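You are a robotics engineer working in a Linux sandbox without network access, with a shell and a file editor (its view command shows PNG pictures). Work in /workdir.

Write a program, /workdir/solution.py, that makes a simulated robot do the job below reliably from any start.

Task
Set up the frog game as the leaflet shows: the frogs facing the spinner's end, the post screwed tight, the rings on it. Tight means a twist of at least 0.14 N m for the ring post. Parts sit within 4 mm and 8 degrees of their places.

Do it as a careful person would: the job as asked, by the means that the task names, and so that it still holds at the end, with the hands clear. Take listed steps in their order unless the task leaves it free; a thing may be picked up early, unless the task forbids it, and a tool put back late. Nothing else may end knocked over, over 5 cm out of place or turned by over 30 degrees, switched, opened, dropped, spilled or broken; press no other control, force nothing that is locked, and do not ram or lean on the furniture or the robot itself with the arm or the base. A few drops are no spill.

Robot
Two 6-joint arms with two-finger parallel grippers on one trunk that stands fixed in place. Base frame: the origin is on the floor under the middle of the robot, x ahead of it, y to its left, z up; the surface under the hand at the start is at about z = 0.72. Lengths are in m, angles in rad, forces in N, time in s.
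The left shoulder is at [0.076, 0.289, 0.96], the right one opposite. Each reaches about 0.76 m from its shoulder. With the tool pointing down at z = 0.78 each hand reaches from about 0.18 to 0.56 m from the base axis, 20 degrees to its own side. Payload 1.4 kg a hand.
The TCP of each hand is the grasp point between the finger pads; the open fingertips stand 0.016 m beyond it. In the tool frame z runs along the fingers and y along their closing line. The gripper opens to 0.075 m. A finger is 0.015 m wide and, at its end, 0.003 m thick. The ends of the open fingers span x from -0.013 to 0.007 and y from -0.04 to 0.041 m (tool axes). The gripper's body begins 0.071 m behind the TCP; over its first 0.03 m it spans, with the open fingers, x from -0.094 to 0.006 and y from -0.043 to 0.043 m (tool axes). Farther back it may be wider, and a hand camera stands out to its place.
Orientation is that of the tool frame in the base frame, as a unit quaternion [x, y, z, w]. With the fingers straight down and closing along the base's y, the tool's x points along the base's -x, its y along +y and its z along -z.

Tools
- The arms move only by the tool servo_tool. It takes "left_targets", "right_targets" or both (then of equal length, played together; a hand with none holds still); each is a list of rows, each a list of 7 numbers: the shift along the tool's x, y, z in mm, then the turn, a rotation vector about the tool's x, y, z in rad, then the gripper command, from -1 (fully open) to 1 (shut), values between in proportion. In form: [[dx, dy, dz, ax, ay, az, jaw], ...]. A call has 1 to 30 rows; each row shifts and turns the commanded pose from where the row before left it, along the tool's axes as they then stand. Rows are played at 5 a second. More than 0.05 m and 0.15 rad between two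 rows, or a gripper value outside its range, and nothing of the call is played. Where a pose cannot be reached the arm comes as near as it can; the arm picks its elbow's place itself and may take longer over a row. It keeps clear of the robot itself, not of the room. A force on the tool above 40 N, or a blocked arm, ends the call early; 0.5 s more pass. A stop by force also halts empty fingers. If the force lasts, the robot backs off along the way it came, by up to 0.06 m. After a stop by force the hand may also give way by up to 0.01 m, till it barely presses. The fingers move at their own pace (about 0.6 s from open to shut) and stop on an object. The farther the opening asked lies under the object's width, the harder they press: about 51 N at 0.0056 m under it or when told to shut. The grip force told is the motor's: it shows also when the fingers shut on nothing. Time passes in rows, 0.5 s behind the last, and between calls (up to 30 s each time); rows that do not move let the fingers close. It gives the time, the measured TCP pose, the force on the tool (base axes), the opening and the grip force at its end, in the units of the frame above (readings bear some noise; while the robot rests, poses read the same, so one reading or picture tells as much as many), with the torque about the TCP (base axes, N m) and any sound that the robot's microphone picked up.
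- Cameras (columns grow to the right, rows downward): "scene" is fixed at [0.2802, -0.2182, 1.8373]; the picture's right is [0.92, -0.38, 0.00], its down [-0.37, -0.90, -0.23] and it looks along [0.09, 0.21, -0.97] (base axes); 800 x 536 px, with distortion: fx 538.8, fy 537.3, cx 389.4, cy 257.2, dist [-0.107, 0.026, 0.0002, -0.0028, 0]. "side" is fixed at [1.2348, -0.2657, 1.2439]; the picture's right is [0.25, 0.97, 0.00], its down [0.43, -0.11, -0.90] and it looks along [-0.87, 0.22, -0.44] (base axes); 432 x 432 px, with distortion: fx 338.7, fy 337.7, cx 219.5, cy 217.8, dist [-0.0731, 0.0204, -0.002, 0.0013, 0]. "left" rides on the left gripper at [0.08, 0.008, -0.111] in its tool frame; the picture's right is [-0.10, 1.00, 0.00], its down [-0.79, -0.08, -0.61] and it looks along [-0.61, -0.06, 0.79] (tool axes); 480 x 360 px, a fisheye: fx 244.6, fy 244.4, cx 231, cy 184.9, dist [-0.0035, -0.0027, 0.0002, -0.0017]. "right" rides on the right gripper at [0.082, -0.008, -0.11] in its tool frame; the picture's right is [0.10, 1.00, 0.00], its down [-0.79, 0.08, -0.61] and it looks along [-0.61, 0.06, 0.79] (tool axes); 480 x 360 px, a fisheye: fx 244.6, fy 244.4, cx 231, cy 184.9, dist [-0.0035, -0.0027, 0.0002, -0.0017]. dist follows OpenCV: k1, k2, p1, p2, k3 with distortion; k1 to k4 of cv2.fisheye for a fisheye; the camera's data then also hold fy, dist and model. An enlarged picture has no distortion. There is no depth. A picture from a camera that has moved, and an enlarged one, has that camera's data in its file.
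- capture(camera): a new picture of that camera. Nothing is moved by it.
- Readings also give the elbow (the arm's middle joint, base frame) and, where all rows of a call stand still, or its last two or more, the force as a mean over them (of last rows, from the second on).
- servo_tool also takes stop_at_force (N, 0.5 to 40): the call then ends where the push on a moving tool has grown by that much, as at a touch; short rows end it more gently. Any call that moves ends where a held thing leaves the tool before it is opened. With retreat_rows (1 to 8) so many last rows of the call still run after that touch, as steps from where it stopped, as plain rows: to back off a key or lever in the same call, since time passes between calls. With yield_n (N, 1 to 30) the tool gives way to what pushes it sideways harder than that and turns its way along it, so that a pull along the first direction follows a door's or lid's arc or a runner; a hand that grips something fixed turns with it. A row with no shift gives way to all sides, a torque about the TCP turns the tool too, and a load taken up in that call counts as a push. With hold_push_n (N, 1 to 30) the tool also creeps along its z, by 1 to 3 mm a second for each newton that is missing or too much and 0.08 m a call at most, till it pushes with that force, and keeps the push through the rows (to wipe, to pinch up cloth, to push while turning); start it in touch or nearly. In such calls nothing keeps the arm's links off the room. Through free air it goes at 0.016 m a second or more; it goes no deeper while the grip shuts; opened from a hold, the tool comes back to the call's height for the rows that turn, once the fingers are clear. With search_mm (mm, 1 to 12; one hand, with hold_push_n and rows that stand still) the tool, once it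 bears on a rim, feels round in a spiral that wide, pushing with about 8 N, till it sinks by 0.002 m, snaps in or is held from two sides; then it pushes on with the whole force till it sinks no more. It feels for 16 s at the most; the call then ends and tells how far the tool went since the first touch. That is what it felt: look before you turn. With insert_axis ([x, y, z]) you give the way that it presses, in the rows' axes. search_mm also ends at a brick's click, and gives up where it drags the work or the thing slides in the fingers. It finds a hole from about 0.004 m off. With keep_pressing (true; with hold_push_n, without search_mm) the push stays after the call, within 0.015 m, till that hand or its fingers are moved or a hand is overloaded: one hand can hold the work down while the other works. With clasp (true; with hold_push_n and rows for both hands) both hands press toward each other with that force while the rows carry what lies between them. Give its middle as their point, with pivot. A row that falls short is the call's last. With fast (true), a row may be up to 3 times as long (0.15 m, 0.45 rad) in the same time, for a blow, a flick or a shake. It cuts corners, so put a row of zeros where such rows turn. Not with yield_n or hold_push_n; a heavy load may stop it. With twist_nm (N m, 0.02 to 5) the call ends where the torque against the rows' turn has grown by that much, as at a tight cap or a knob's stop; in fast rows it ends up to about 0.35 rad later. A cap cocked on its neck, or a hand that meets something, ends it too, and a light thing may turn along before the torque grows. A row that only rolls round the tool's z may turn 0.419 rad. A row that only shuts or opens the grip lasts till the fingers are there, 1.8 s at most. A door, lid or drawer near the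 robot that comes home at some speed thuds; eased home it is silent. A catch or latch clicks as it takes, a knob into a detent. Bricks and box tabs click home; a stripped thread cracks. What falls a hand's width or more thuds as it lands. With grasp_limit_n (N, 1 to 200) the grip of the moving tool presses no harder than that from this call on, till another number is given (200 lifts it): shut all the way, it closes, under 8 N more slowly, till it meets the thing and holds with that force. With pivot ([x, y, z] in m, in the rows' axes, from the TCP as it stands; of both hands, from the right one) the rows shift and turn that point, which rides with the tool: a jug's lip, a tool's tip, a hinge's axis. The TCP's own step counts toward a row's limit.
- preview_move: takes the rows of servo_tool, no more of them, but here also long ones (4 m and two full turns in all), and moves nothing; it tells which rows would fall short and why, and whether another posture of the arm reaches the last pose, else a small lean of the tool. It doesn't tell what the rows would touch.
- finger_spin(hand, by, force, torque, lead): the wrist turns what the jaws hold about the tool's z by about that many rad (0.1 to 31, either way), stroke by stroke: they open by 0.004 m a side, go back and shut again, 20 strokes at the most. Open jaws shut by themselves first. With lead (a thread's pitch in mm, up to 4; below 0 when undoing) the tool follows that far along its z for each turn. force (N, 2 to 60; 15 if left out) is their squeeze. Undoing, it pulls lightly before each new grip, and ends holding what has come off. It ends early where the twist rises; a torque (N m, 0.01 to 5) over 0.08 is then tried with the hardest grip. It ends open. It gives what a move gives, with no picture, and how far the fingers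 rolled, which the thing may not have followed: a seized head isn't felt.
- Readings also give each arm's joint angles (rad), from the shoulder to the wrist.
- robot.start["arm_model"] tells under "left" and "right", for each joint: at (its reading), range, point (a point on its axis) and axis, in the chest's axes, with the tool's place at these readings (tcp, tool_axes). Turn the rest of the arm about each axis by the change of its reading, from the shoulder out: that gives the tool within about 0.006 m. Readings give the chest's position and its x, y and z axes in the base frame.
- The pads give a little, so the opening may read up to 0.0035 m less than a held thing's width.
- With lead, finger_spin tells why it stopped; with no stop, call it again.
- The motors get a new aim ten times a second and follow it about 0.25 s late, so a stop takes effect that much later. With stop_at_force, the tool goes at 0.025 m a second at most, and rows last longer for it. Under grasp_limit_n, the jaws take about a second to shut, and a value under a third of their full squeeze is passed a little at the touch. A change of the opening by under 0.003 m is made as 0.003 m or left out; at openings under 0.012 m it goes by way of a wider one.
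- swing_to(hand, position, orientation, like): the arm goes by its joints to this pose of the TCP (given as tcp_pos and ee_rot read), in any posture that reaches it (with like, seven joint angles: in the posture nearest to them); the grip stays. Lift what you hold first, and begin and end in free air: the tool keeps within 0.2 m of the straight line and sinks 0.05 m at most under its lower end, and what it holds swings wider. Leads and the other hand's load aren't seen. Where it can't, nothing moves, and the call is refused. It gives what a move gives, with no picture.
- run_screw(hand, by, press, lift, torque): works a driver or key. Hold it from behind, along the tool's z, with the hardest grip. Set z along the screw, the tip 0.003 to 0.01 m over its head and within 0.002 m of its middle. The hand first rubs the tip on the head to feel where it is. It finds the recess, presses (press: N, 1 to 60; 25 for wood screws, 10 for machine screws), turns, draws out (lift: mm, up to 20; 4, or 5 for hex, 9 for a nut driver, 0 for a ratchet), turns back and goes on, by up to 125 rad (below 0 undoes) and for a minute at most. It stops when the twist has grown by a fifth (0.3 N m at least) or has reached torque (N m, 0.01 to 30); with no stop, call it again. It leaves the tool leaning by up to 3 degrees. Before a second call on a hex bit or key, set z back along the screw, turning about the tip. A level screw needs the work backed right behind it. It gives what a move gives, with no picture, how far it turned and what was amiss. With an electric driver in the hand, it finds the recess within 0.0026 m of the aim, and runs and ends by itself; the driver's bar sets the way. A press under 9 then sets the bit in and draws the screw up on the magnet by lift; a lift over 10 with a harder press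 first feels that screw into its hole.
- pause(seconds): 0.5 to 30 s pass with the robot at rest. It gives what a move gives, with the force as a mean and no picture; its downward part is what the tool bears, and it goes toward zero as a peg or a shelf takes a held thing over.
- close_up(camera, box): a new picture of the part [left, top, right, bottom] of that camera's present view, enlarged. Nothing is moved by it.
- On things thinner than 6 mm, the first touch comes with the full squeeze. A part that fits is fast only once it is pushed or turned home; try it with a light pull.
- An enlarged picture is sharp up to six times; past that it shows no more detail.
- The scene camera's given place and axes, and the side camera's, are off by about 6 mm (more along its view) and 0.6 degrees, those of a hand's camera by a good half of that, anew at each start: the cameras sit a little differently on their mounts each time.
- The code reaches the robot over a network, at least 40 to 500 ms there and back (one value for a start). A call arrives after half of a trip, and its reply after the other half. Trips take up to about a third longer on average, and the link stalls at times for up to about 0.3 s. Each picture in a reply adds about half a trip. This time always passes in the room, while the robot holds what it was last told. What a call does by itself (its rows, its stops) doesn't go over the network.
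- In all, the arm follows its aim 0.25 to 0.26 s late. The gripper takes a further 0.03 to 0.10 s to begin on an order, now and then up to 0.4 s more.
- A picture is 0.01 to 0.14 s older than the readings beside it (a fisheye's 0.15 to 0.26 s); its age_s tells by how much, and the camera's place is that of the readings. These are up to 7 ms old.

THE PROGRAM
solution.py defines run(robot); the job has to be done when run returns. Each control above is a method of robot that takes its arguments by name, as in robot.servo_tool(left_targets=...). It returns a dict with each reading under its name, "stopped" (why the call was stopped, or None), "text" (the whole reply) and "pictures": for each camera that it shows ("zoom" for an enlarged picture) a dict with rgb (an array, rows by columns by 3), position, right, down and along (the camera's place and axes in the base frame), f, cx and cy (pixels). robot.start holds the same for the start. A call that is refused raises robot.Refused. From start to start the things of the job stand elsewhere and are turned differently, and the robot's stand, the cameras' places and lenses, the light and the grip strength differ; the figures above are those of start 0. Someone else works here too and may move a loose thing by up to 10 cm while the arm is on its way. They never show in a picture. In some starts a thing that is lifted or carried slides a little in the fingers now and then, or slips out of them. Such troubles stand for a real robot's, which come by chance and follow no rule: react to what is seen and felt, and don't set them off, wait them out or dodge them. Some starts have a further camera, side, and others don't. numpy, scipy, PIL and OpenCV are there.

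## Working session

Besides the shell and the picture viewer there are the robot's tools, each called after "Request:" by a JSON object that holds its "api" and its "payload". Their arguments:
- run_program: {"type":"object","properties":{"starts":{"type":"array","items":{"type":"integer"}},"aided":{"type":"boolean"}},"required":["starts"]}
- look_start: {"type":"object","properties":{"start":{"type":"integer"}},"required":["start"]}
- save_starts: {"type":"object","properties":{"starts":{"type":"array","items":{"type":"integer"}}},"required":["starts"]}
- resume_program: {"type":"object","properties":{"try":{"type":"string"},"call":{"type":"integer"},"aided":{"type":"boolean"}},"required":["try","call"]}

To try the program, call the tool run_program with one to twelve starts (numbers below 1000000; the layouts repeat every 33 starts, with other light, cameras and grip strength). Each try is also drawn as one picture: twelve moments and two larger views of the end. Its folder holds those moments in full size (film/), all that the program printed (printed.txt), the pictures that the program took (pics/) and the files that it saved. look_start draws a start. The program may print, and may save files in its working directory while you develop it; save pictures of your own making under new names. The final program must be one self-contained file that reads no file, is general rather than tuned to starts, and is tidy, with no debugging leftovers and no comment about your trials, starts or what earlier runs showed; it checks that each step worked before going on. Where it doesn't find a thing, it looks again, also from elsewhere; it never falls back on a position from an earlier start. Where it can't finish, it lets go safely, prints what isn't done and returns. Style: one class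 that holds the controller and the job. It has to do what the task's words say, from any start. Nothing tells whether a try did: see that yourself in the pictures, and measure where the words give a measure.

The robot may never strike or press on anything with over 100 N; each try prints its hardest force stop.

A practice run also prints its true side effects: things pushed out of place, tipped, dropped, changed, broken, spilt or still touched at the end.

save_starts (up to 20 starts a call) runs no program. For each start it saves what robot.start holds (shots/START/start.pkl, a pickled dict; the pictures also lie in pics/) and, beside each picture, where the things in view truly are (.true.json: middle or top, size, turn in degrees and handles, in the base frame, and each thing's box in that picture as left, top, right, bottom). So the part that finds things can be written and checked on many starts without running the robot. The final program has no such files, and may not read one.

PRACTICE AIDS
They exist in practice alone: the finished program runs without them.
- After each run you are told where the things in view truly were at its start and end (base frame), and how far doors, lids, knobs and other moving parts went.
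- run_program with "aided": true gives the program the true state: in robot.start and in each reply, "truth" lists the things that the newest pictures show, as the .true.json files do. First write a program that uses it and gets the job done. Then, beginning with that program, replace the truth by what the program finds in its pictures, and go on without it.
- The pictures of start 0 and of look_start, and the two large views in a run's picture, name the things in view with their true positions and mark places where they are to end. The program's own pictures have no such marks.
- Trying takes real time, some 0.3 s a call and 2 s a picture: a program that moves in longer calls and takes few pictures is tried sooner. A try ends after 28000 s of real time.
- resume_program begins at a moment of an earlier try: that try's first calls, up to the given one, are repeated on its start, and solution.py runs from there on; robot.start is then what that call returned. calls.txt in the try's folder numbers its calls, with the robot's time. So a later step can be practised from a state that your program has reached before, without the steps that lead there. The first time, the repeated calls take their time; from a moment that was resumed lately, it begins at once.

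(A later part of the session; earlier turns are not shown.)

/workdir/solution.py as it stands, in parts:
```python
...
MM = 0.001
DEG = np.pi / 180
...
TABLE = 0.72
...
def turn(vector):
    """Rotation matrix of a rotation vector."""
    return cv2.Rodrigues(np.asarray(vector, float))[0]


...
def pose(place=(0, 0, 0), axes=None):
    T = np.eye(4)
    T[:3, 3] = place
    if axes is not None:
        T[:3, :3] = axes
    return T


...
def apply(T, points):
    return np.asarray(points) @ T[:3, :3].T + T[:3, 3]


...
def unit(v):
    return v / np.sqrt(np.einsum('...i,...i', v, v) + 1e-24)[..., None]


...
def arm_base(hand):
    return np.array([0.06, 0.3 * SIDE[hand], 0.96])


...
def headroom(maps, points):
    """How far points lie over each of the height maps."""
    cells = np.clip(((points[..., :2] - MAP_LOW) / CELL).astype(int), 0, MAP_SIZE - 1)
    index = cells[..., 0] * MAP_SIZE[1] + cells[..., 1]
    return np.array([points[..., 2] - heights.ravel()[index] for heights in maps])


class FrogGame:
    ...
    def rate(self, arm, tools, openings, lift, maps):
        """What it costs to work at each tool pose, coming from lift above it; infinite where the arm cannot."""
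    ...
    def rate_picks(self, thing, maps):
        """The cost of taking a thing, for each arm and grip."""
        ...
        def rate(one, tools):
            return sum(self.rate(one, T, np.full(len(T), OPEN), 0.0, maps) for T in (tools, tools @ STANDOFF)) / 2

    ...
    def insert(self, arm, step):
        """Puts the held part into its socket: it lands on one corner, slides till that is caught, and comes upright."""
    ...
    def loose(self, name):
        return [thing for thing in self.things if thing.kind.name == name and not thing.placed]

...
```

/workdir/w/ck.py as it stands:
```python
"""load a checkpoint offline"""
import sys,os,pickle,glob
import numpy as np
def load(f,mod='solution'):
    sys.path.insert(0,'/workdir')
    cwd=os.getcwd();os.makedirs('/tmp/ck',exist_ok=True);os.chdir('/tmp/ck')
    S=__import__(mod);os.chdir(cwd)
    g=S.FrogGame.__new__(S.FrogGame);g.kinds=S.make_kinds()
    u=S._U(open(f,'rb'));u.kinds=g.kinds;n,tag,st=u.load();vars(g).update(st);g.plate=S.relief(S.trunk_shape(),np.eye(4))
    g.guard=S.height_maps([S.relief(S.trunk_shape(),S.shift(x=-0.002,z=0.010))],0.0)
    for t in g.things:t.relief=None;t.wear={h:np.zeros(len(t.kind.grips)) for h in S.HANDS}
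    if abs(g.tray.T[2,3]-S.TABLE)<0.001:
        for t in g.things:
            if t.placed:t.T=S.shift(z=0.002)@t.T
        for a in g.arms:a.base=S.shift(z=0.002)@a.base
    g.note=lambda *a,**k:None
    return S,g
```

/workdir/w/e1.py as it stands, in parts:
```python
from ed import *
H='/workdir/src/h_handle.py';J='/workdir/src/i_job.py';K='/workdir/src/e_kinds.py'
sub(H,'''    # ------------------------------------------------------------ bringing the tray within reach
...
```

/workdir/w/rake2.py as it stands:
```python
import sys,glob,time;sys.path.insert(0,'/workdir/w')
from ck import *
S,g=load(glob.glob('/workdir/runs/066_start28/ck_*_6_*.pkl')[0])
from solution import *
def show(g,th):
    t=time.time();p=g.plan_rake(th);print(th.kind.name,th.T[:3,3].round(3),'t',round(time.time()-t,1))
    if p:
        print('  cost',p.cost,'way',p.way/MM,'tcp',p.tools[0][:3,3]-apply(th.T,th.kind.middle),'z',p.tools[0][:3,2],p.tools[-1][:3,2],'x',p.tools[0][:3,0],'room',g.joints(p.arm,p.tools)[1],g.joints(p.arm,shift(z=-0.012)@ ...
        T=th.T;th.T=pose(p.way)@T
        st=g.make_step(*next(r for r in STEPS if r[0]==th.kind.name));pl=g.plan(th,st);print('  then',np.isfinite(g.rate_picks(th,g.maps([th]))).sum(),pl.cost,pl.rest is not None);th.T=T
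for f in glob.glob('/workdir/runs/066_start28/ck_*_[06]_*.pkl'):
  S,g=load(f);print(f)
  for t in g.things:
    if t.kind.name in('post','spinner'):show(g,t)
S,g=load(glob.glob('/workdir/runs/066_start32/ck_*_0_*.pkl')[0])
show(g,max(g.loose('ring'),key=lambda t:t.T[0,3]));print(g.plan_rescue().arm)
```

```bash
cd /workdir/w && sed -i "s#H='/workdir/src/h_handle.py';J='/workdir/src/i_job.py';K='/workdir/src/e_kinds.py'#H='h_handle.py';J='i_job.py';K='e_kinds.py'#" e1.py && python3 e1.py && cd .. && python3 build.py p3 && OMP_NUM_THREADS=1 python3 w/rake2.py; grep -n "def pose" -A8 src/a_geom.py; grep -n "Record" src/a_geom.py | head -3
```

```text
2645 lines
/workdir/runs/066_start28/ck_0199_6_384.20.pkl
post [ 0.73 -0.21  0.73] t 0.7
spinner [ 0.77 -0.34  0.73] t 0.2
/workdir/runs/066_start28/ck_0063_0_132.00.pkl
post [ 0.73 -0.21  0.73] t 0.4
spinner [ 0.77 -0.34  0.73] t 0.1
ring [ 0.75 -0.1   0.72] t 0.3
namespace(hand='left', body=namespace(points=array([[ 0.01,  0.  ,  0.02],
       [-0.01,  0.  ,  0.02],
       [ 0.01,  0.  ,  0.02],
       [-0.01,  0.  ,  0.02],
       [ 0.01,  0.  ,  0.02],
       [-0.01,  0.  ,  0.02],
       [ 0.01, -0.  ,  0.02],
       [-0.01, -0.  ,  0.02],
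       [ 0.01,  0.  ,  0.01],
       [-0.01,  0.  ,  0.01],
       [ 0.01,  0.  ,  0.01],
       [-0.01,  0.  ,  0.01],
       [ 0.01,  0.  ,  0.01],
       [-0.01,  0.  ,  0.01],
       [ 0.01, -0.  ,  0.01],
       [-0.01, -0.  ,  0.01],
       [ 0.01,  0.  ,  0.01],
       [-0.02,  0.  ,  0.01],
       [ 0.01,  0.01,  0.01],
       [-0.02,  0.01,  0.01],
       [ 0.01,  0.  ,  0.01],
       [-0.02,  0.  ,  0.01],
       [ 0.01, -0.01,  0.01],
       [-0.02, -0.01,  0.01],
       [ 0.01,  0.  , -0.  ],
       [-0.03,  0.  , -0.  ],
       [ 0.01,  0.01, -0.  ],
       [-0.01,  0.01, -0.  ],
       [-0.03,  0.01, -0.  ],
       [ 0.01,  0.  , -0.  ],
       [-0.03,  0.  , -0.  ],
       [ 0.01, -0.01, -0.  ],
       [-0.01, -0.01, -0.  ],
       [-0.03, -0.01, -0.  ],
       [ 0.01,  0.  , -0.01],
       [-0.04,  0.  , -0.01],
       [ 0.01,  0.01, -0.01],
       [-0.02,  0.01, -0.01],
       [-0.04,  0.01, -0.01],
       [ 0.01,  0.  , -0.01],
       [-0.04,  0.  , -0.01],
       [ 0.01, -0.01, -0.01],
       [-0.02, -0.01, -0.01],
       [-0.04, -0.01, -0.01],
       [ 0.01,  0.  , -0.01],
       [-0.05,  0.  , -0.01],
       [ 0.01,  0.01, -0.01],
       [-0.01,  0.01, -0.01],
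       [-0.03,  0.01, -0.01],
       [-0.05,  0.01, -0.01],
       [ 0.01,  0.  , -0.01],
       [-0.05,  0.  , -0.01],
       [ 0.01, -0.01, -0.01],
       [-0.01, -0.01, -0.01],
       [-0.03, -0.01, -0.01],
       [-0.05, -0.01, -0.01],
       [ 0.01,  0.  , -0.02],
       [-0.06,  0.  , -0.02],
       [ 0.01,  0.01, -0.02],
       [-0.01,  0.01, -0.02],
       [-0.04,  0.01, -0.02],
       [-0.06,  0.01, -0.02],
       [ 0.01,  0.  , -0.02],
       [-0.06,  0.  , -0.02],
       [ 0.01, -0.01, -0.02],
       [-0.01, -0.01, -0.02],
       [-0.04, -0.01, -0.02],
       [-0.06, -0.01, -0.02],
       [ 0.01,  0.  , -0.03],
       [-0.07,  0.  , -0.03],
       [ 0.01,  0.02, -0.03],
       [-0.01,  0.02, -0.03],
       [-0.03,  0.02, -0.03],
       [-0.05,  0.02, -0.03],
       [-0.07,  0.02, -0.03],
       [ 0.01,  0.  , -0.03],
       [-0.07,  0.  , -0.03],
       [ 0.01, -0.02, -0.03],
       [-0.01, -0.02, -0.03],
       [-0.03, -0.02, -0.03],
       [-0.05, -0.02, -0.03],
       [-0.07, -0.02, -0.03],
       [ 0.01,  0.  , -0.04],
       [-0.08,  0.  , -0.04],
       [ 0.01,  0.02, -0.04],
       [-0.01,  0.02, -0.04],
       [-0.03,  0.02, -0.04],
       [-0.05,  0.02, -0.04],
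       [-0.08,  0.02, -0.04],
       [ 0.01,  0.  , -0.04],
       [-0.08,  0.  , -0.04],
       [ 0.01, -0.02, -0.04],
       [-0.01, -0.02, -0.04],
       [-0.03, -0.02, -0.04],
       [-0.05, -0.02, -0.04],
       [-0.08, -0.02, -0.04],
       [ 0.01,  0.  , -0.04],
       [-0.08,  0.  , -0.04],
       [ 0.01,  0.02, -0.04],
       [-0.01,  0.02, -0.04],
       [-0.03,  0.02, -0.04],
       [-0.05,  0.02, -0.04],
       [-0.07,  0.02, -0.04],
       [-0.08,  0.02, -0.04],
       [ 0.01,  0.  , -0.04],
       [-0.08,  0.  , -0.04],
       [ 0.01, -0.02, -0.04],
       [-0.01, -0.02, -0.04],
       [-0.03, -0.02, -0.04],
       [-0.05, -0.02, -0.04],
       [-0.07, -0.02, -0.04],
       [-0.08, -0.02, -0.04],
       [ 0.01,  0.  , -0.05],
       [-0.09,  0.  , -0.05],
       [ 0.01,  0.02, -0.05],
       [-0.01,  0.02, -0.05],
       [-0.02,  0.02, -0.05],
       [-0.04,  0.02, -0.05],
       [-0.06,  0.02, -0.05],
       [-0.08,  0.02, -0.05],
       [-0.09,  0.02, -0.05],
       [ 0.01,  0.  , -0.05],
       [-0.09,  0.  , -0.05],
       [ 0.01, -0.02, -0.05],
       [-0.01, -0.02, -0.05],
       [-0.02, -0.02, -0.05],
       [-0.04, -0.02, -0.05],
       [-0.06, -0.02, -0.05],
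       [-0.08, -0.02, -0.05],
       [-0.09, -0.02, -0.05],
       [ 0.01, -0.02, -0.05],
       [ 0.01, -0.01, -0.05],
       [ 0.01,  0.01, -0.05],
       [ 0.01,  0.02, -0.05],
       [-0.01, -0.02, -0.05],
       [-0.01, -0.01, -0.05],
       [-0.01,  0.01, -0.05],
       [-0.01,  0.02, -0.05],
       [-0.02, -0.02, -0.05],
       [-0.02, -0.01, -0.05],
       [-0.02,  0.01, -0.05],
       [-0.02,  0.02, -0.05],
       [-0.04, -0.02, -0.05],
       [-0.04, -0.01, -0.05],
       [-0.04,  0.01, -0.05],
       [-0.04,  0.02, -0.05],
       [-0.06, -0.02, -0.05],
       [-0.06, -0.01, -0.05],
       [-0.06,  0.01, -0.05],
       [-0.06,  0.02, -0.05],
       [-0.08, -0.02, -0.05],
       [-0.08, -0.01, -0.05],
       [-0.08,  0.01, -0.05],
       [-0.08,  0.02, -0.05],
       [-0.1 , -0.02, -0.05],
       [-0.1 , -0.01, -0.05],
       [-0.1 ,  0.01, -0.05],
       [-0.1 ,  0.02, -0.05],
       [ 0.01,  0.03, -0.06],
       [ 0.01,  0.05, -0.06],
       [ 0.01, -0.03, -0.06],
       [ 0.01, -0.05, -0.06],
       [-0.01,  0.03, -0.06],
       [-0.01,  0.05, -0.06],
       [-0.01, -0.03, -0.06],
       [-0.01, -0.05, -0.06],
       [-0.02,  0.03, -0.06],
       [-0.02,  0.05, -0.06],
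       [-0.02, -0.03, -0.06],
       [-0.02, -0.05, -0.06],
       [-0.04,  0.03, -0.06],
       [-0.04,  0.05, -0.06],
       [-0.04, -0.03, -0.06],
       [-0.04, -0.05, -0.06],
       [-0.06,  0.03, -0.06],
       [-0.06,  0.05, -0.06],
       [-0.06, -0.03, -0.06],
       [-0.06, -0.05, -0.06],
       [-0.08,  0.03, -0.06],
       [-0.08,  0.05, -0.06],
       [-0.08, -0.03, -0.06],
       [-0.08, -0.05, -0.06],
       [-0.1 ,  0.03, -0.06],
       [-0.1 ,  0.05, -0.06],
       [-0.1 , -0.03, -0.06],
       [-0.1 , -0.05, -0.06],
       [ 0.01, -0.05, -0.07],
       [ 0.01, -0.05, -0.1 ],
       [ 0.01, -0.03, -0.07],
       [ 0.01, -0.03, -0.1 ],
       [ 0.01, -0.01, -0.07],
       [ 0.01, -0.01, -0.1 ],
       [ 0.01,  0.  , -0.07],
       [ 0.01,  0.  , -0.1 ],
       [ 0.01,  0.01, -0.07],
       [ 0.01,  0.01, -0.1 ],
       [ 0.01,  0.03, -0.07],
       [ 0.01,  0.03, -0.1 ],
       [ 0.01,  0.05, -0.07],
       [ 0.01,  0.05, -0.1 ],
       [-0.1 , -0.05, -0.07],
       [-0.1 , -0.05, -0.1 ],
       [-0.1 , -0.03, -0.07],
       [-0.1 , -0.03, -0.1 ],
       [-0.1 , -0.01, -0.07],
       [-0.1 , -0.01, -0.1 ],
       [-0.1 ,  0.  , -0.07],
       [-0.1 ,  0.  , -0.1 ],
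       [-0.1 ,  0.01, -0.07],
       [-0.1 ,  0.01, -0.1 ],
       [-0.1 ,  0.03, -0.07],
       [-0.1 ,  0.03, -0.1 ],
       [-0.1 ,  0.05, -0.07],
       [-0.1 ,  0.05, -0.1 ],
       [ 0.11, -0.01, -0.12],
       [ 0.1 , -0.01, -0.11],
       [ 0.09, -0.01, -0.1 ],
       [ 0.08, -0.01, -0.11],
       [ 0.07, -0.01, -0.12],
       [ 0.1 , -0.01, -0.13],
       [ 0.09, -0.01, -0.14],
       [ 0.11,  0.  , -0.12],
       [ 0.1 ,  0.  , -0.11],
       [ 0.09,  0.  , -0.1 ],
       [ 0.08,  0.  , -0.11],
       [ 0.07,  0.  , -0.12],
       [ 0.1 ,  0.  , -0.13],
       [ 0.09,  0.  , -0.14],
       [ 0.11,  0.01, -0.12],
       [ 0.1 ,  0.01, -0.11],
       [ 0.09,  0.01, -0.1 ],
       [ 0.08,  0.01, -0.11],
       [ 0.07,  0.01, -0.12],
       [ 0.1 ,  0.01, -0.13],
       [ 0.09,  0.01, -0.14],
       [ 0.11,  0.02, -0.12],
       [ 0.1 ,  0.02, -0.11],
       [ 0.09,  0.02, -0.1 ],
       [ 0.08,  0.02, -0.11],
       [ 0.07,  0.02, -0.12],
       [ 0.1 ,  0.02, -0.13],
       [ 0.09,  0.02, -0.14],
       [ 0.  ,  0.  , -0.11],
       [ 0.  ,  0.01, -0.11],
       [ 0.01,  0.  , -0.11],
       [ 0.01,  0.01, -0.11],
       [ 0.02,  0.  , -0.11],
       [ 0.02,  0.01, -0.11],
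       [ 0.03,  0.  , -0.11],
       [ 0.03,  0.01, -0.11],
       [ 0.04,  0.  , -0.11],
       [ 0.04,  0.01, -0.11],
       [ 0.06,  0.  , -0.11],
       [ 0.06,  0.01, -0.11],
       [ 0.07,  0.  , -0.11],
       [ 0.07,  0.01, -0.11],
       [-0.  ,  0.  , -0.14],
       [-0.01,  0.02, -0.14],
       [-0.02,  0.03, -0.14],
       [-0.03,  0.04, -0.14],
       [-0.05,  0.04, -0.14],
       [-0.07,  0.03, -0.14],
       [-0.08,  0.02, -0.14],
       [-0.09,  0.  , -0.14],
       [-0.08, -0.02, -0.14],
       [-0.07, -0.03, -0.14],
       [-0.05, -0.04, -0.14],
       [-0.03, -0.04, -0.14],
       [-0.02, -0.03, -0.14],
       [-0.01, -0.02, -0.14],
       [ 0.02,  0.  , -0.18],
       [ 0.01,  0.03, -0.18],
       [-0.01,  0.05, -0.18],
       [-0.03,  0.06, -0.18],
       [-0.06,  0.06, -0.18],
       [-0.08,  0.05, -0.18],
       [-0.1 ,  0.03, -0.18],
       [-0.1 ,  0.  , -0.18],
       [-0.1 , -0.03, -0.18],
       [-0.08, -0.05, -0.18],
       [-0.06, -0.06, -0.18],
       [-0.03, -0.06, -0.18],
       [-0.01, -0.05, -0.18],
       [ 0.01, -0.03, -0.18]]), opening=array([[ 0. ,  0.5,  0. ],
       [ 0. ,  0.5,  0. ],
       [ 0. ,  0.5,  0. ],
       [ 0. ,  0.5,  0. ],
       [-0. , -0.5, -0. ],
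       [-0. , -0.5, -0. ],
       [-0. , -0.5, -0. ],
       [-0. , -0.5, -0. ],
       [ 0. ,  0.5,  0. ],
       [ 0. ,  0.5,  0. ],
       [ 0. ,  0.5,  0. ],
       [ 0. ,  0.5,  0. ],
       [-0. , -0.5, -0. ],
       [-0. , -0.5, -0. ],
       [-0. , -0.5, -0. ],
       [-0. , -0.5, -0. ],
       [ 0. ,  0.5,  0. ],
       [ 0. ,  0.5,  0. ],
       [ 0. ,  0.5,  0. ],
       [ 0. ,  0.5,  0. ],
       [-0. , -0.5, -0. ],
       [-0. , -0.5, -0. ],
       [-0. , -0.5, -0. ],
       [-0. , -0.5, -0. ],
       [ 0. ,  0.5,  0. ],
       [ 0. ,  0.5,  0. ],
       [ 0. ,  0.5,  0. ],
       [ 0. ,  0.5,  0. ],
       [ 0. ,  0.5,  0. ],
       [-0. , -0.5, -0. ],
       [-0. , -0.5, -0. ],
       [-0. , -0.5, -0. ],
       [-0. , -0.5, -0. ],
       [-0. , -0.5, -0. ],
       [ 0. ,  0.5,  0. ],
       [ 0. ,  0.5,  0. ],
       [ 0. ,  0.5,  0. ],
       [ 0. ,  0.5,  0. ],
       [ 0. ,  0.5,  0. ],
       [-0. , -0.5, -0. ],
       [-0. , -0.5, -0. ],
       [-0. , -0.5, -0. ],
       [-0. , -0.5, -0. ],
       [-0. , -0.5, -0. ],
       [ 0. ,  0.5,  0. ],
       [ 0. ,  0.5,  0. ],
       [ 0. ,  0.5,  0. ],
       [ 0. ,  0.5,  0. ],
       [ 0. ,  0.5,  0. ],
       [ 0. ,  0.5,  0. ],
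       [-0. , -0.5, -0. ],
       [-0. , -0.5, -0. ],
       [-0. , -0.5, -0. ],
       [-0. , -0.5, -0. ],
       [-0. , -0.5, -0. ],
       [-0. , -0.5, -0. ],
       [ 0. ,  0.5,  0. ],
       [ 0. ,  0.5,  0. ],
       [ 0. ,  0.5,  0. ],
       [ 0. ,  0.5,  0. ],
       [ 0. ,  0.5,  0. ],
       [ 0. ,  0.5,  0. ],
       [-0. , -0.5, -0. ],
       [-0. , -0.5, -0. ],
       [-0. , -0.5, -0. ],
       [-0. , -0.5, -0. ],
       [-0. , -0.5, -0. ],
       [-0. , -0.5, -0. ],
       [ 0. ,  0.5,  0. ],
       [ 0. ,  0.5,  0. ],
       [ 0. ,  0.5,  0. ],
       [ 0. ,  0.5,  0. ],
       [ 0. ,  0.5,  0. ],
       [ 0. ,  0.5,  0. ],
       [ 0. ,  0.5,  0. ],
       [-0. , -0.5, -0. ],
       [-0. , -0.5, -0. ],
       [-0. , -0.5, -0. ],
       [-0. , -0.5, -0. ],
       [-0. , -0.5, -0. ],
       [-0. , -0.5, -0. ],
       [-0. , -0.5, -0. ],
       [ 0. ,  0.5,  0. ],
       [ 0. ,  0.5,  0. ],
       [ 0. ,  0.5,  0. ],
       [ 0. ,  0.5,  0. ],
       [ 0. ,  0.5,  0. ],
       [ 0. ,  0.5,  0. ],
       [ 0. ,  0.5,  0. ],
       [-0. , -0.5, -0. ],
       [-0. , -0.5, -0. ],
       [-0. , -0.5, -0. ],
       [-0. , -0.5, -0. ],
       [-0. , -0.5, -0. ],
       [-0. , -0.5, -0. ],
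       [-0. , -0.5, -0. ],
       [ 0. ,  0.5,  0. ],
       [ 0. ,  0.5,  0. ],
       [ 0. ,  0.5,  0. ],
       [ 0. ,  0.5,  0. ],
       [ 0. ,  0.5,  0. ],
       [ 0. ,  0.5,  0. ],
       [ 0. ,  0.5,  0. ],
       [ 0. ,  0.5,  0. ],
       [-0. , -0.5, -0. ],
       [-0. , -0.5, -0. ],
       [-0. , -0.5, -0. ],
       [-0. , -0.5, -0. ],
       [-0. , -0.5, -0. ],
       [-0. , -0.5, -0. ],
       [-0. , -0.5, -0. ],
       [-0. , -0.5, -0. ],
       [ 0. ,  0.5,  0. ],
       [ 0. ,  0.5,  0. ],
       [ 0. ,  0.5,  0. ],
       [ 0. ,  0.5,  0. ],
       [ 0. ,  0.5,  0. ],
       [ 0. ,  0.5,  0. ],
       [ 0. ,  0.5,  0. ],
       [ 0. ,  0.5,  0. ],
       [ 0. ,  0.5,  0. ],
       [-0. , -0.5, -0. ],
       [-0. , -0.5, -0. ],
       [-0. , -0.5, -0. ],
       [-0. , -0.5, -0. ],
       [-0. , -0.5, -0. ],
       [-0. , -0.5, -0. ],
       [-0. , -0.5, -0. ],
       [-0. , -0.5, -0. ],
       [-0. , -0.5, -0. ],
       [ 0. ,  0. ,  0. ],
       [ 0. ,  0. ,  0. ],
       [ 0. ,  0. ,  0. ],
       [ 0. ,  0. ,  0. ],
       [ 0. ,  0. ,  0. ],
       [ 0. ,  0. ,  0. ],
       [ 0. ,  0. ,  0. ],
       [ 0. ,  0. ,  0. ],
       [ 0. ,  0. ,  0. ],
       [ 0. ,  0. ,  0. ],
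       [ 0. ,  0. ,  0. ],
       [ 0. ,  0. ,  0. ],
       [ 0. ,  0. ,  0. ],
       [ 0. ,  0. ,  0. ],
       [ 0. ,  0. ,  0. ],
       [ 0. ,  0. ,  0. ],
       [ 0. ,  0. ,  0. ],
       [ 0. ,  0. ,  0. ],
       [ 0. ,  0. ,  0. ],
       [ 0. ,  0. ,  0. ],
       [ 0. ,  0. ,  0. ],
       [ 0. ,  0. ,  0. ],
       [ 0. ,  0. ,  0. ],
       [ 0. ,  0. ,  0. ],
       [ 0. ,  0. ,  0. ],
       [ 0. ,  0. ,  0. ],
       [ 0. ,  0. ,  0. ],
       [ 0. ,  0. ,  0. ],
       [ 0. ,  0. ,  0. ],
       [ 0. ,  0. ,  0. ],
       [ 0. ,  0. ,  0. ],
       [ 0. ,  0. ,  0. ],
       [ 0. ,  0. ,  0. ],
       [ 0. ,  0. ,  0. ],
       [ 0. ,  0. ,  0. ],
       [ 0. ,  0. ,  0. ],
       [ 0. ,  0. ,  0. ],
       [ 0. ,  0. ,  0. ],
       [ 0. ,  0. ,  0. ],
       [ 0. ,  0. ,  0. ],
       [ 0. ,  0. ,  0. ],
       [ 0. ,  0. ,  0. ],
       [ 0. ,  0. ,  0. ],
       [ 0. ,  0. ,  0. ],
       [ 0. ,  0. ,  0. ],
       [ 0. ,  0. ,  0. ],
       [ 0. ,  0. ,  0. ],
       [ 0. ,  0. ,  0. ],
       [ 0. ,  0. ,  0. ],
       [ 0. ,  0. ,  0. ],
       [ 0. ,  0. ,  0. ],
       [ 0. ,  0. ,  0. ],
       [ 0. ,  0. ,  0. ],
       [ 0. ,  0. ,  0. ],
       [ 0. ,  0. ,  0. ],
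       [ 0. ,  0. ,  0. ],
       [ 0. ,  0. ,  0. ],
       [ 0. ,  0. ,  0. ],
       [ 0. ,  0. ,  0. ],
       [ 0. ,  0. ,  0. ],
       [ 0. ,  0. ,  0. ],
       [ 0. ,  0. ,  0. ],
       [ 0. ,  0. ,  0. ],
       [ 0. ,  0. ,  0. ],
       [ 0. ,  0. ,  0. ],
       [ 0. ,  0. ,  0. ],
       [ 0. ,  0. ,  0. ],
       [ 0. ,  0. ,  0. ],
       [ 0. ,  0. ,  0. ],
       [ 0. ,  0. ,  0. ],
       [ 0. ,  0. ,  0. ],
       [ 0. ,  0. ,  0. ],
       [ 0. ,  0. ,  0. ],
       [ 0. ,  0. ,  0. ],
       [ 0. ,  0. ,  0. ],
       [ 0. ,  0. ,  0. ],
       [ 0. ,  0. ,  0. ],
       [ 0. ,  0. ,  0. ],
       [ 0. ,  0. ,  0. ],
       [ 0. ,  0. ,  0. ],
       [ 0. ,  0. ,  0. ],
       [ 0. ,  0. ,  0. ],
       [ 0. ,  0. ,  0. ],
       [ 0. ,  0. ,  0. ],
       [ 0. ,  0. ,  0. ],
       [ 0. ,  0. ,  0. ],
       [ 0. ,  0. ,  0. ],
       [ 0. ,  0. ,  0. ],
       [ 0. ,  0. ,  0. ],
       [ 0. ,  0. ,  0. ],
       [ 0. ,  0. ,  0. ],
       [ 0. ,  0. ,  0. ],
       [ 0. ,  0. ,  0. ],
       [ 0. ,  0. ,  0. ],
       [ 0. ,  0. ,  0. ],
       [ 0. ,  0. ,  0. ],
       [ 0. ,  0. ,  0. ],
       [ 0. ,  0. ,  0. ],
       [ 0. ,  0. ,  0. ],
       [ 0. ,  0. ,  0. ],
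       [ 0. ,  0. ,  0. ],
       [ 0. ,  0. ,  0. ],
       [ 0. ,  0. ,  0. ],
       [ 0. ,  0. ,  0. ],
       [ 0. ,  0. ,  0. ],
       [ 0. ,  0. ,  0. ],
       [ 0. ,  0. ,  0. ],
       [ 0. ,  0. ,  0. ],
       [ 0. ,  0. ,  0. ],
       [ 0. ,  0. ,  0. ],
       [ 0. ,  0. ,  0. ],
       [ 0. ,  0. ,  0. ],
       [ 0. ,  0. ,  0. ],
       [ 0. ,  0. ,  0. ],
       [ 0. ,  0. ,  0. ],
       [ 0. ,  0. ,  0. ],
       [ 0. ,  0. ,  0. ],
       [ 0. ,  0. ,  0. ],
       [ 0. ,  0. ,  0. ],
       [ 0. ,  0. ,  0. ],
       [ 0. ,  0. ,  0. ],
       [ 0. ,  0. ,  0. ],
       [ 0. ,  0. ,  0. ],
       [ 0. ,  0. ,  0. ],
       [ 0. ,  0. ,  0. ],
       [ 0. ,  0. ,  0. ],
       [ 0. ,  0. ,  0. ],
       [ 0. ,  0. ,  0. ],
       [ 0. ,  0. ,  0. ],
       [ 0. ,  0. ,  0. ],
       [ 0. ,  0. ,  0. ],
       [ 0. ,  0. ,  0. ],
       [ 0. ,  0. ,  0. ],
       [ 0. ,  0. ,  0. ],
       [ 0. ,  0. ,  0. ],
       [ 0. ,  0. ,  0. ],
       [ 0. ,  0. ,  0. ],
       [ 0. ,  0. ,  0. ],
       [ 0. ,  0. ,  0. ],
       [ 0. ,  0. ,  0. ],
       [ 0. ,  0. ,  0. ],
       [ 0. ,  0. ,  0. ],
       [ 0. ,  0. ,  0. ],
       [ 0. ,  0. ,  0. ],
       [ 0. ,  0. ,  0. ],
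       [ 0. ,  0. ,  0. ],
       [ 0. ,  0. ,  0. ],
       [ 0. ,  0. ,  0. ],
       [ 0. ,  0. ,  0. ],
       [ 0. ,  0. ,  0. ],
       [ 0. ,  0. ,  0. ],
       [ 0. ,  0. ,  0. ],
       [ 0. ,  0. ,  0. ],
       [ 0. ,  0. ,  0. ]]), margin=array([0.  , 0.  , 0.  , 0.  , 0.  , 0.  , 0.  , 0.  , 0.  , 0.  , 0.  , 0.  , 0.  , 0.  , 0.  , 0.  , 0.  , 0.  , 0.  , 0.  , 0.  , 0.  , 0.  , 0.  , 0.  , 0.  , 0.  ,
       0.  , 0.  , 0.  , 0.  , 0.  , 0.  , 0.  , 0.  , 0.  , 0.  , 0.  , 0.  , 0.  , 0.  , 0.  , 0.  , 0.  , 0.  , 0.  , 0.  , 0.  , 0.  , 0.  , 0.  , 0.  , 0.  , 0.  ,
       0.  , 0.  , 0.  , 0.  , 0.  , 0.  , 0.  , 0.  , 0.  , 0.  , 0.  , 0.  , 0.  , 0.  , 0.  , 0.  , 0.  , 0.  , 0.  , 0.  , 0.  , 0.  , 0.  , 0.  , 0.  , 0.  , 0.  ,
       0.  , 0.  , 0.  , 0.  , 0.  , 0.  , 0.  , 0.  , 0.  , 0.  , 0.  , 0.  , 0.  , 0.  , 0.  , 0.  , 0.  , 0.  , 0.  , 0.  , 0.  , 0.  , 0.  , 0.  , 0.  , 0.  , 0.  ,
       0.  , 0.  , 0.  , 0.  , 0.  , 0.  , 0.  , 0.  , 0.  , 0.  , 0.  , 0.  , 0.  , 0.  , 0.  , 0.  , 0.  , 0.  , 0.  , 0.  , 0.  , 0.  , 0.01, 0.01, 0.01, 0.01, 0.01,
       0.01, 0.01, 0.01, 0.01, 0.01, 0.01, 0.01, 0.01, 0.01, 0.01, 0.01, 0.01, 0.01, 0.01, 0.01, 0.01, 0.01, 0.01, 0.01, 0.01, 0.01, 0.01, 0.01, 0.01, 0.01, 0.01, 0.01,
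       0.01, 0.01, 0.01, 0.01, 0.01, 0.01, 0.01, 0.01, 0.01, 0.01, 0.01, 0.01, 0.01, 0.01, 0.01, 0.01, 0.01, 0.01, 0.01, 0.01, 0.01, 0.01, 0.01, 0.01, 0.01, 0.01, 0.01,
       0.01, 0.01, 0.01, 0.01, 0.01, 0.01, 0.01, 0.01, 0.01, 0.01, 0.01, 0.01, 0.01, 0.01, 0.01, 0.01, 0.01, 0.01, 0.01, 0.01, 0.01, 0.01, 0.01, 0.01, 0.01, 0.01, 0.01,
       0.01, 0.01, 0.01, 0.01, 0.01, 0.01, 0.01, 0.01, 0.01, 0.01, 0.01, 0.01, 0.01, 0.01, 0.01, 0.01, 0.01, 0.01, 0.01, 0.01, 0.01, 0.01, 0.01, 0.01, 0.01, 0.01, 0.01,
       0.01, 0.01, 0.01, 0.01, 0.01, 0.01, 0.01, 0.01, 0.01, 0.01, 0.01, 0.01, 0.01, 0.01, 0.01, 0.01, 0.01, 0.01, 0.01, 0.01, 0.01, 0.01, 0.01, 0.01, 0.01, 0.01, 0.01,
       0.01, 0.01, 0.01, 0.01, 0.01, 0.01, 0.01, 0.01, 0.01, 0.01, 0.01, 0.01, 0.01, 0.01])), mount=array([[-0.09, -0.79, -0.61,  0.08],
       [ 1.  , -0.07, -0.05,  0.01],
       [-0.  , -0.61,  0.79, -0.11],
       [ 0.  ,  0.  ,  0.  ,  1.  ]]), mount_support=1.0000000000000002, offsets=array([ 0.  ,  0.01,  0.01, -0.01,  0.02, -0.05]), base=array([[ 1.  , -0.  , -0.01,  0.03],
       [-0.  ,  1.  , -0.  , -0.02],
       [ 0.01,  0.  ,  1.  ,  0.  ],
       [ 0.  ,  0.  ,  0.  ,  1.  ]]), bias=array([ 0., -0.,  0.,  0.,  0., -0.]), slack=array([ 0.  , -0.01, -0.  ,  0.  ,  0.  , -0.  ]), load=array([0., 0., 0., 0., 0., 0.]), opening=np.float64(0.052000000000000005), held=None, parked=True, failures=0, q=array([ 1.25, -0.15,  1.79,  1.2 , -0.02, -0.01]), width=0.052, twist=0.06, aim=array([ 1.25, -0.15,  1.79,  1.2 , -0.02, -0.01]), push=array([0., 0., 0., 0., 0., 0.]), command=array([[-0.31, -0.95,  0.11,  0.14],
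       [-0.9 ,  0.33,  0.29,  0.54],
       [-0.31, -0.01, -0.95,  1.02],
       [ 0.  ,  0.  ,  0.  ,  1.  ]]))
29:def pose(place=(0, 0, 0), axes=None):
30-    T = np.eye(4)
31-    T[:3, 3] = place
32-    if axes is not None:
33-        T[:3, :3] = axes
34-    return T
35-
36-
37-def shift(x=0.0, y=0.0, z=0.0):
5:from types import SimpleNamespace as Record
135:    return Record(planes=planes, corners=corners[hull.vertices], rows=rows, stuff=stuff)
155:    return Record(planes=None, corners=None, rows=rows, stuff=stuff)
```

```bash
cd /workdir && sed -i 's/;print(g.plan_rescue().arm)/;p=g.plan_rescue();print(p.thing.kind.name,p.arm and p.arm.hand)/' w/rake2.py && cat > w/rake3.py <<'E'
import sys,glob,time;sys.path.insert(0,'/workdir/w')
from ck import *
def dbg(g,thing):
    kind, maps, middle = thing.kind, g.maps([thing]), apply(thing.T, thing.kind.middle)
    arm=g.arms[1];outward = unit((middle - arm_base(arm.hand)) * (1, 1, 0));skin=apply(thing.T,kind.skin);shares=np.linspace(0,1,4)
    axes, hooks = rake_poses(np.arctan2(outward[1], outward[0]), shares)
    edge = np.r_[middle[:2], TABLE] + outward * ((skin - middle) @ outward).max()
    print(kind.name)
    for angle in range(-45,46,15):
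        row=[]
        for length in (0.035,0.05,0.065,0.08,0.1):
            way = -length * turn(Z * angle * DEG) @ outward
            p=g.rate_picks(Record(kind=kind, T=pose(way) @ thing.T, wear=thing.wear), maps)
            tools = pose(edge + 2 * MM * Z) @ hooks
            tools[..., :3, 3] += shares[:, None] * way
            c = g.rate(arm, tools.reshape(-1, 4, 4), np.zeros(tools.size // 16), 0.02, maps).reshape(-1,4)
            row.append(f"{headroom(maps, skin + shares[:, None, None] * way)[1].min()*1e3:4.0f} {np.isfinite(p).sum():3d} {np.isfinite(c).sum(0)} {np.isfinite(c).all(1).sum()}")
        print(angle,' | '.join(row))
S,g=load(glob.glob('/workdir/runs/066_start28/ck_*_6_*.pkl')[0])
from solution import *
for t in g.things:
    if t.kind.name in('post','spinner'):dbg(g,t)
S,g=load(glob.glob('/workdir/runs/066_start32/ck_*_0_*.pkl')[0])
dbg(g,max(g.loose('ring'),key=lambda t:t.T[0,3]))
E
OMP_NUM_THREADS=1 python3 w/rake3.py | cut -c1-200
```

```text
post
-45   -2   0 [ 2 11 14 16] 1 |   -2   4 [ 2 18 21 29] 1 |   -2   7 [ 2 22 36 45] 2 |   -2   9 [ 2 26 43 44] 1 |   -2  15 [ 2 32 52 38] 0
-30   -2   0 [ 2 16 21 24] 1 |   -2   2 [ 2 20 31 39] 2 |   -2   5 [ 2 30 39 46] 2 |   -2   9 [ 2 33 51 57] 2 |   -2  12 [ 2 39 62 47] 0
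-15   -2   0 [ 2 16 24 33] 1 |   -2   5 [ 2 23 39 49] 2 |   -2   8 [ 2 29 48 60] 2 |   -2  11 [ 2 36 59 59] 2 |   -2  11 [ 2 51 71 45] 1
0   -2   0 [ 2 12 17 29] 0 |   -2   5 [ 2 18 35 43] 1 |   -2   8 [ 2 24 48 48] 1 |   -2   9 [ 2 30 56 51] 1 |   -2  14 [ 2 43 56 39] 0
15   -2   0 [ 2 11 17 29] 0 |   -2   3 [ 2 16 39 40] 1 |   -2   5 [ 2 23 42 51] 1 |   -2   6 [ 2 30 53 52] 1 |   -2   4 [ 2 48 61 34] 1
30   -2   0 [ 2 11 18 21] 0 |   -2   0 [ 2 19 28 32] 1 |   -2   3 [ 2 25 34 40] 1 |   -2   7 [ 2 28 45 35] 1 |   -2   5 [ 2 37 50 34] 0
45   -2   0 [ 2  8 14 12] 0 |   -2   0 [ 2 17 16 25] 0 |   -2   0 [ 2 22 29 31] 1 |   -2   0 [ 2 24 33 34] 1 |   -2   3 [ 2 21 41 32] 0
spinner
-45   -0   0 [ 0 10 13  4] 0 |   -0   0 [ 0 17  6 27] 0 |   -0   0 [ 0 18 18 21] 0 |   -0   0 [ 0 20 39 33] 0 |   -0   4 [ 0  9 28 32] 0
-30   -0   0 [ 0  7 17 16] 0 |   -0   0 [ 0 14 25 22] 0 |   -0   1 [ 0 17 21 34] 0 |   -0   3 [ 0 27 23 24] 0 |   -0   3 [ 0 30 37 21] 0
-15   -0   0 [ 0  8 12 23] 0 |   -0   2 [ 0  6 26 33] 0 |   -0   3 [ 0  9 36 32] 0 |   -0   0 [ 0 20 40 26] 0 |   -0   0 [ 0 34 32 16] 0
0   -0   0 [ 0  5  5 11] 0 |   -0   2 [ 0  4 12 18] 0 |   -0   3 [ 0  4 19 22] 0 |   -0   0 [ 0 13 21 17] 0 |   -0   0 [ 0 19 21  4] 0
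15   -0   0 [ 0 11 16 16] 0 |   -0   1 [ 0 11 22 21] 0 |   -0   5 [ 0 17 24 20] 0 |   -0   2 [ 0 21 20 17] 0 |   -0   0 [ 0 24 21 10] 0
30   -0   1 [ 0 12 14 11] 0 |   -0   3 [ 0 16 17 14] 0 |   -0   4 [ 0 15 12 34] 0 |   -0   7 [ 0 19 22 25] 0 |   -9   7 [ 0 22 38 19] 0
45   -0   0 [ 0 12 11  4] 0 |   -0   1 [ 0 10  7 20] 0 |   -0   3 [ 0 16 20 15] 0 |   -0   5 [ 0 10 24 34] 0 |   -2   7 [ 0 10 22 24] 0
ring
-45   -0   0 [14 28 23 21] 2 |   -0   0 [14 30 25  9] 0 |   -0   0 [14 26 25  4] 0 |   -0   0 [14 25 12  3] 0 |   -0   0 [14 26  6  7] 0
-30   -0   0 [14 30 23 12] 0 |   -0   0 [14 29 17  2] 0 |   -0   0 [14 25  5  3] 0 |   -0   0 [14 21  4  1] 0 |   -0   0 [14 17  2  1] 0
-15   -0   0 [14 28 25 15] 0 |   -0   0 [14 28 19  8] 3 |   -0   0 [14 27 10  5] 0 |   -0   0 [14 23 10  2] 0 |  -50   0 [14 18  5  0] 0
0   -0   0 [14 24 25 11] 1 |   -0   0 [14 23 13 12] 0 |   -0   0 [14 25 12 12] 0 |   -0   0 [14 29 16  1] 0 |  -50   0 [14 14 11  1] 0
15   -0   0 [14 24 20 13] 0 |   -0   0 [14 23 16  3] 0 |   -0   0 [14 21 16  5] 0 |   -0   0 [14 20  5  6] 0 |   -0   0 [14 16  8  5] 0
30   -0   0 [14 27 17 16] 0 |   -0   0 [14 22 17 20] 1 |   -0   0 [14 22 22 10] 1 |   -0   3 [14 25 18 11] 1 |   -0   0 [14 17  9  6] 0
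45   -0   0 [14 23 20 22] 0 |   -0   0 [14 26 21 18] 1 |   -0   0 [14 19 26 18] 3 |   -0   1 [14 25 24 16] 3 |   -0   2 [14 24 18 13] 0
```

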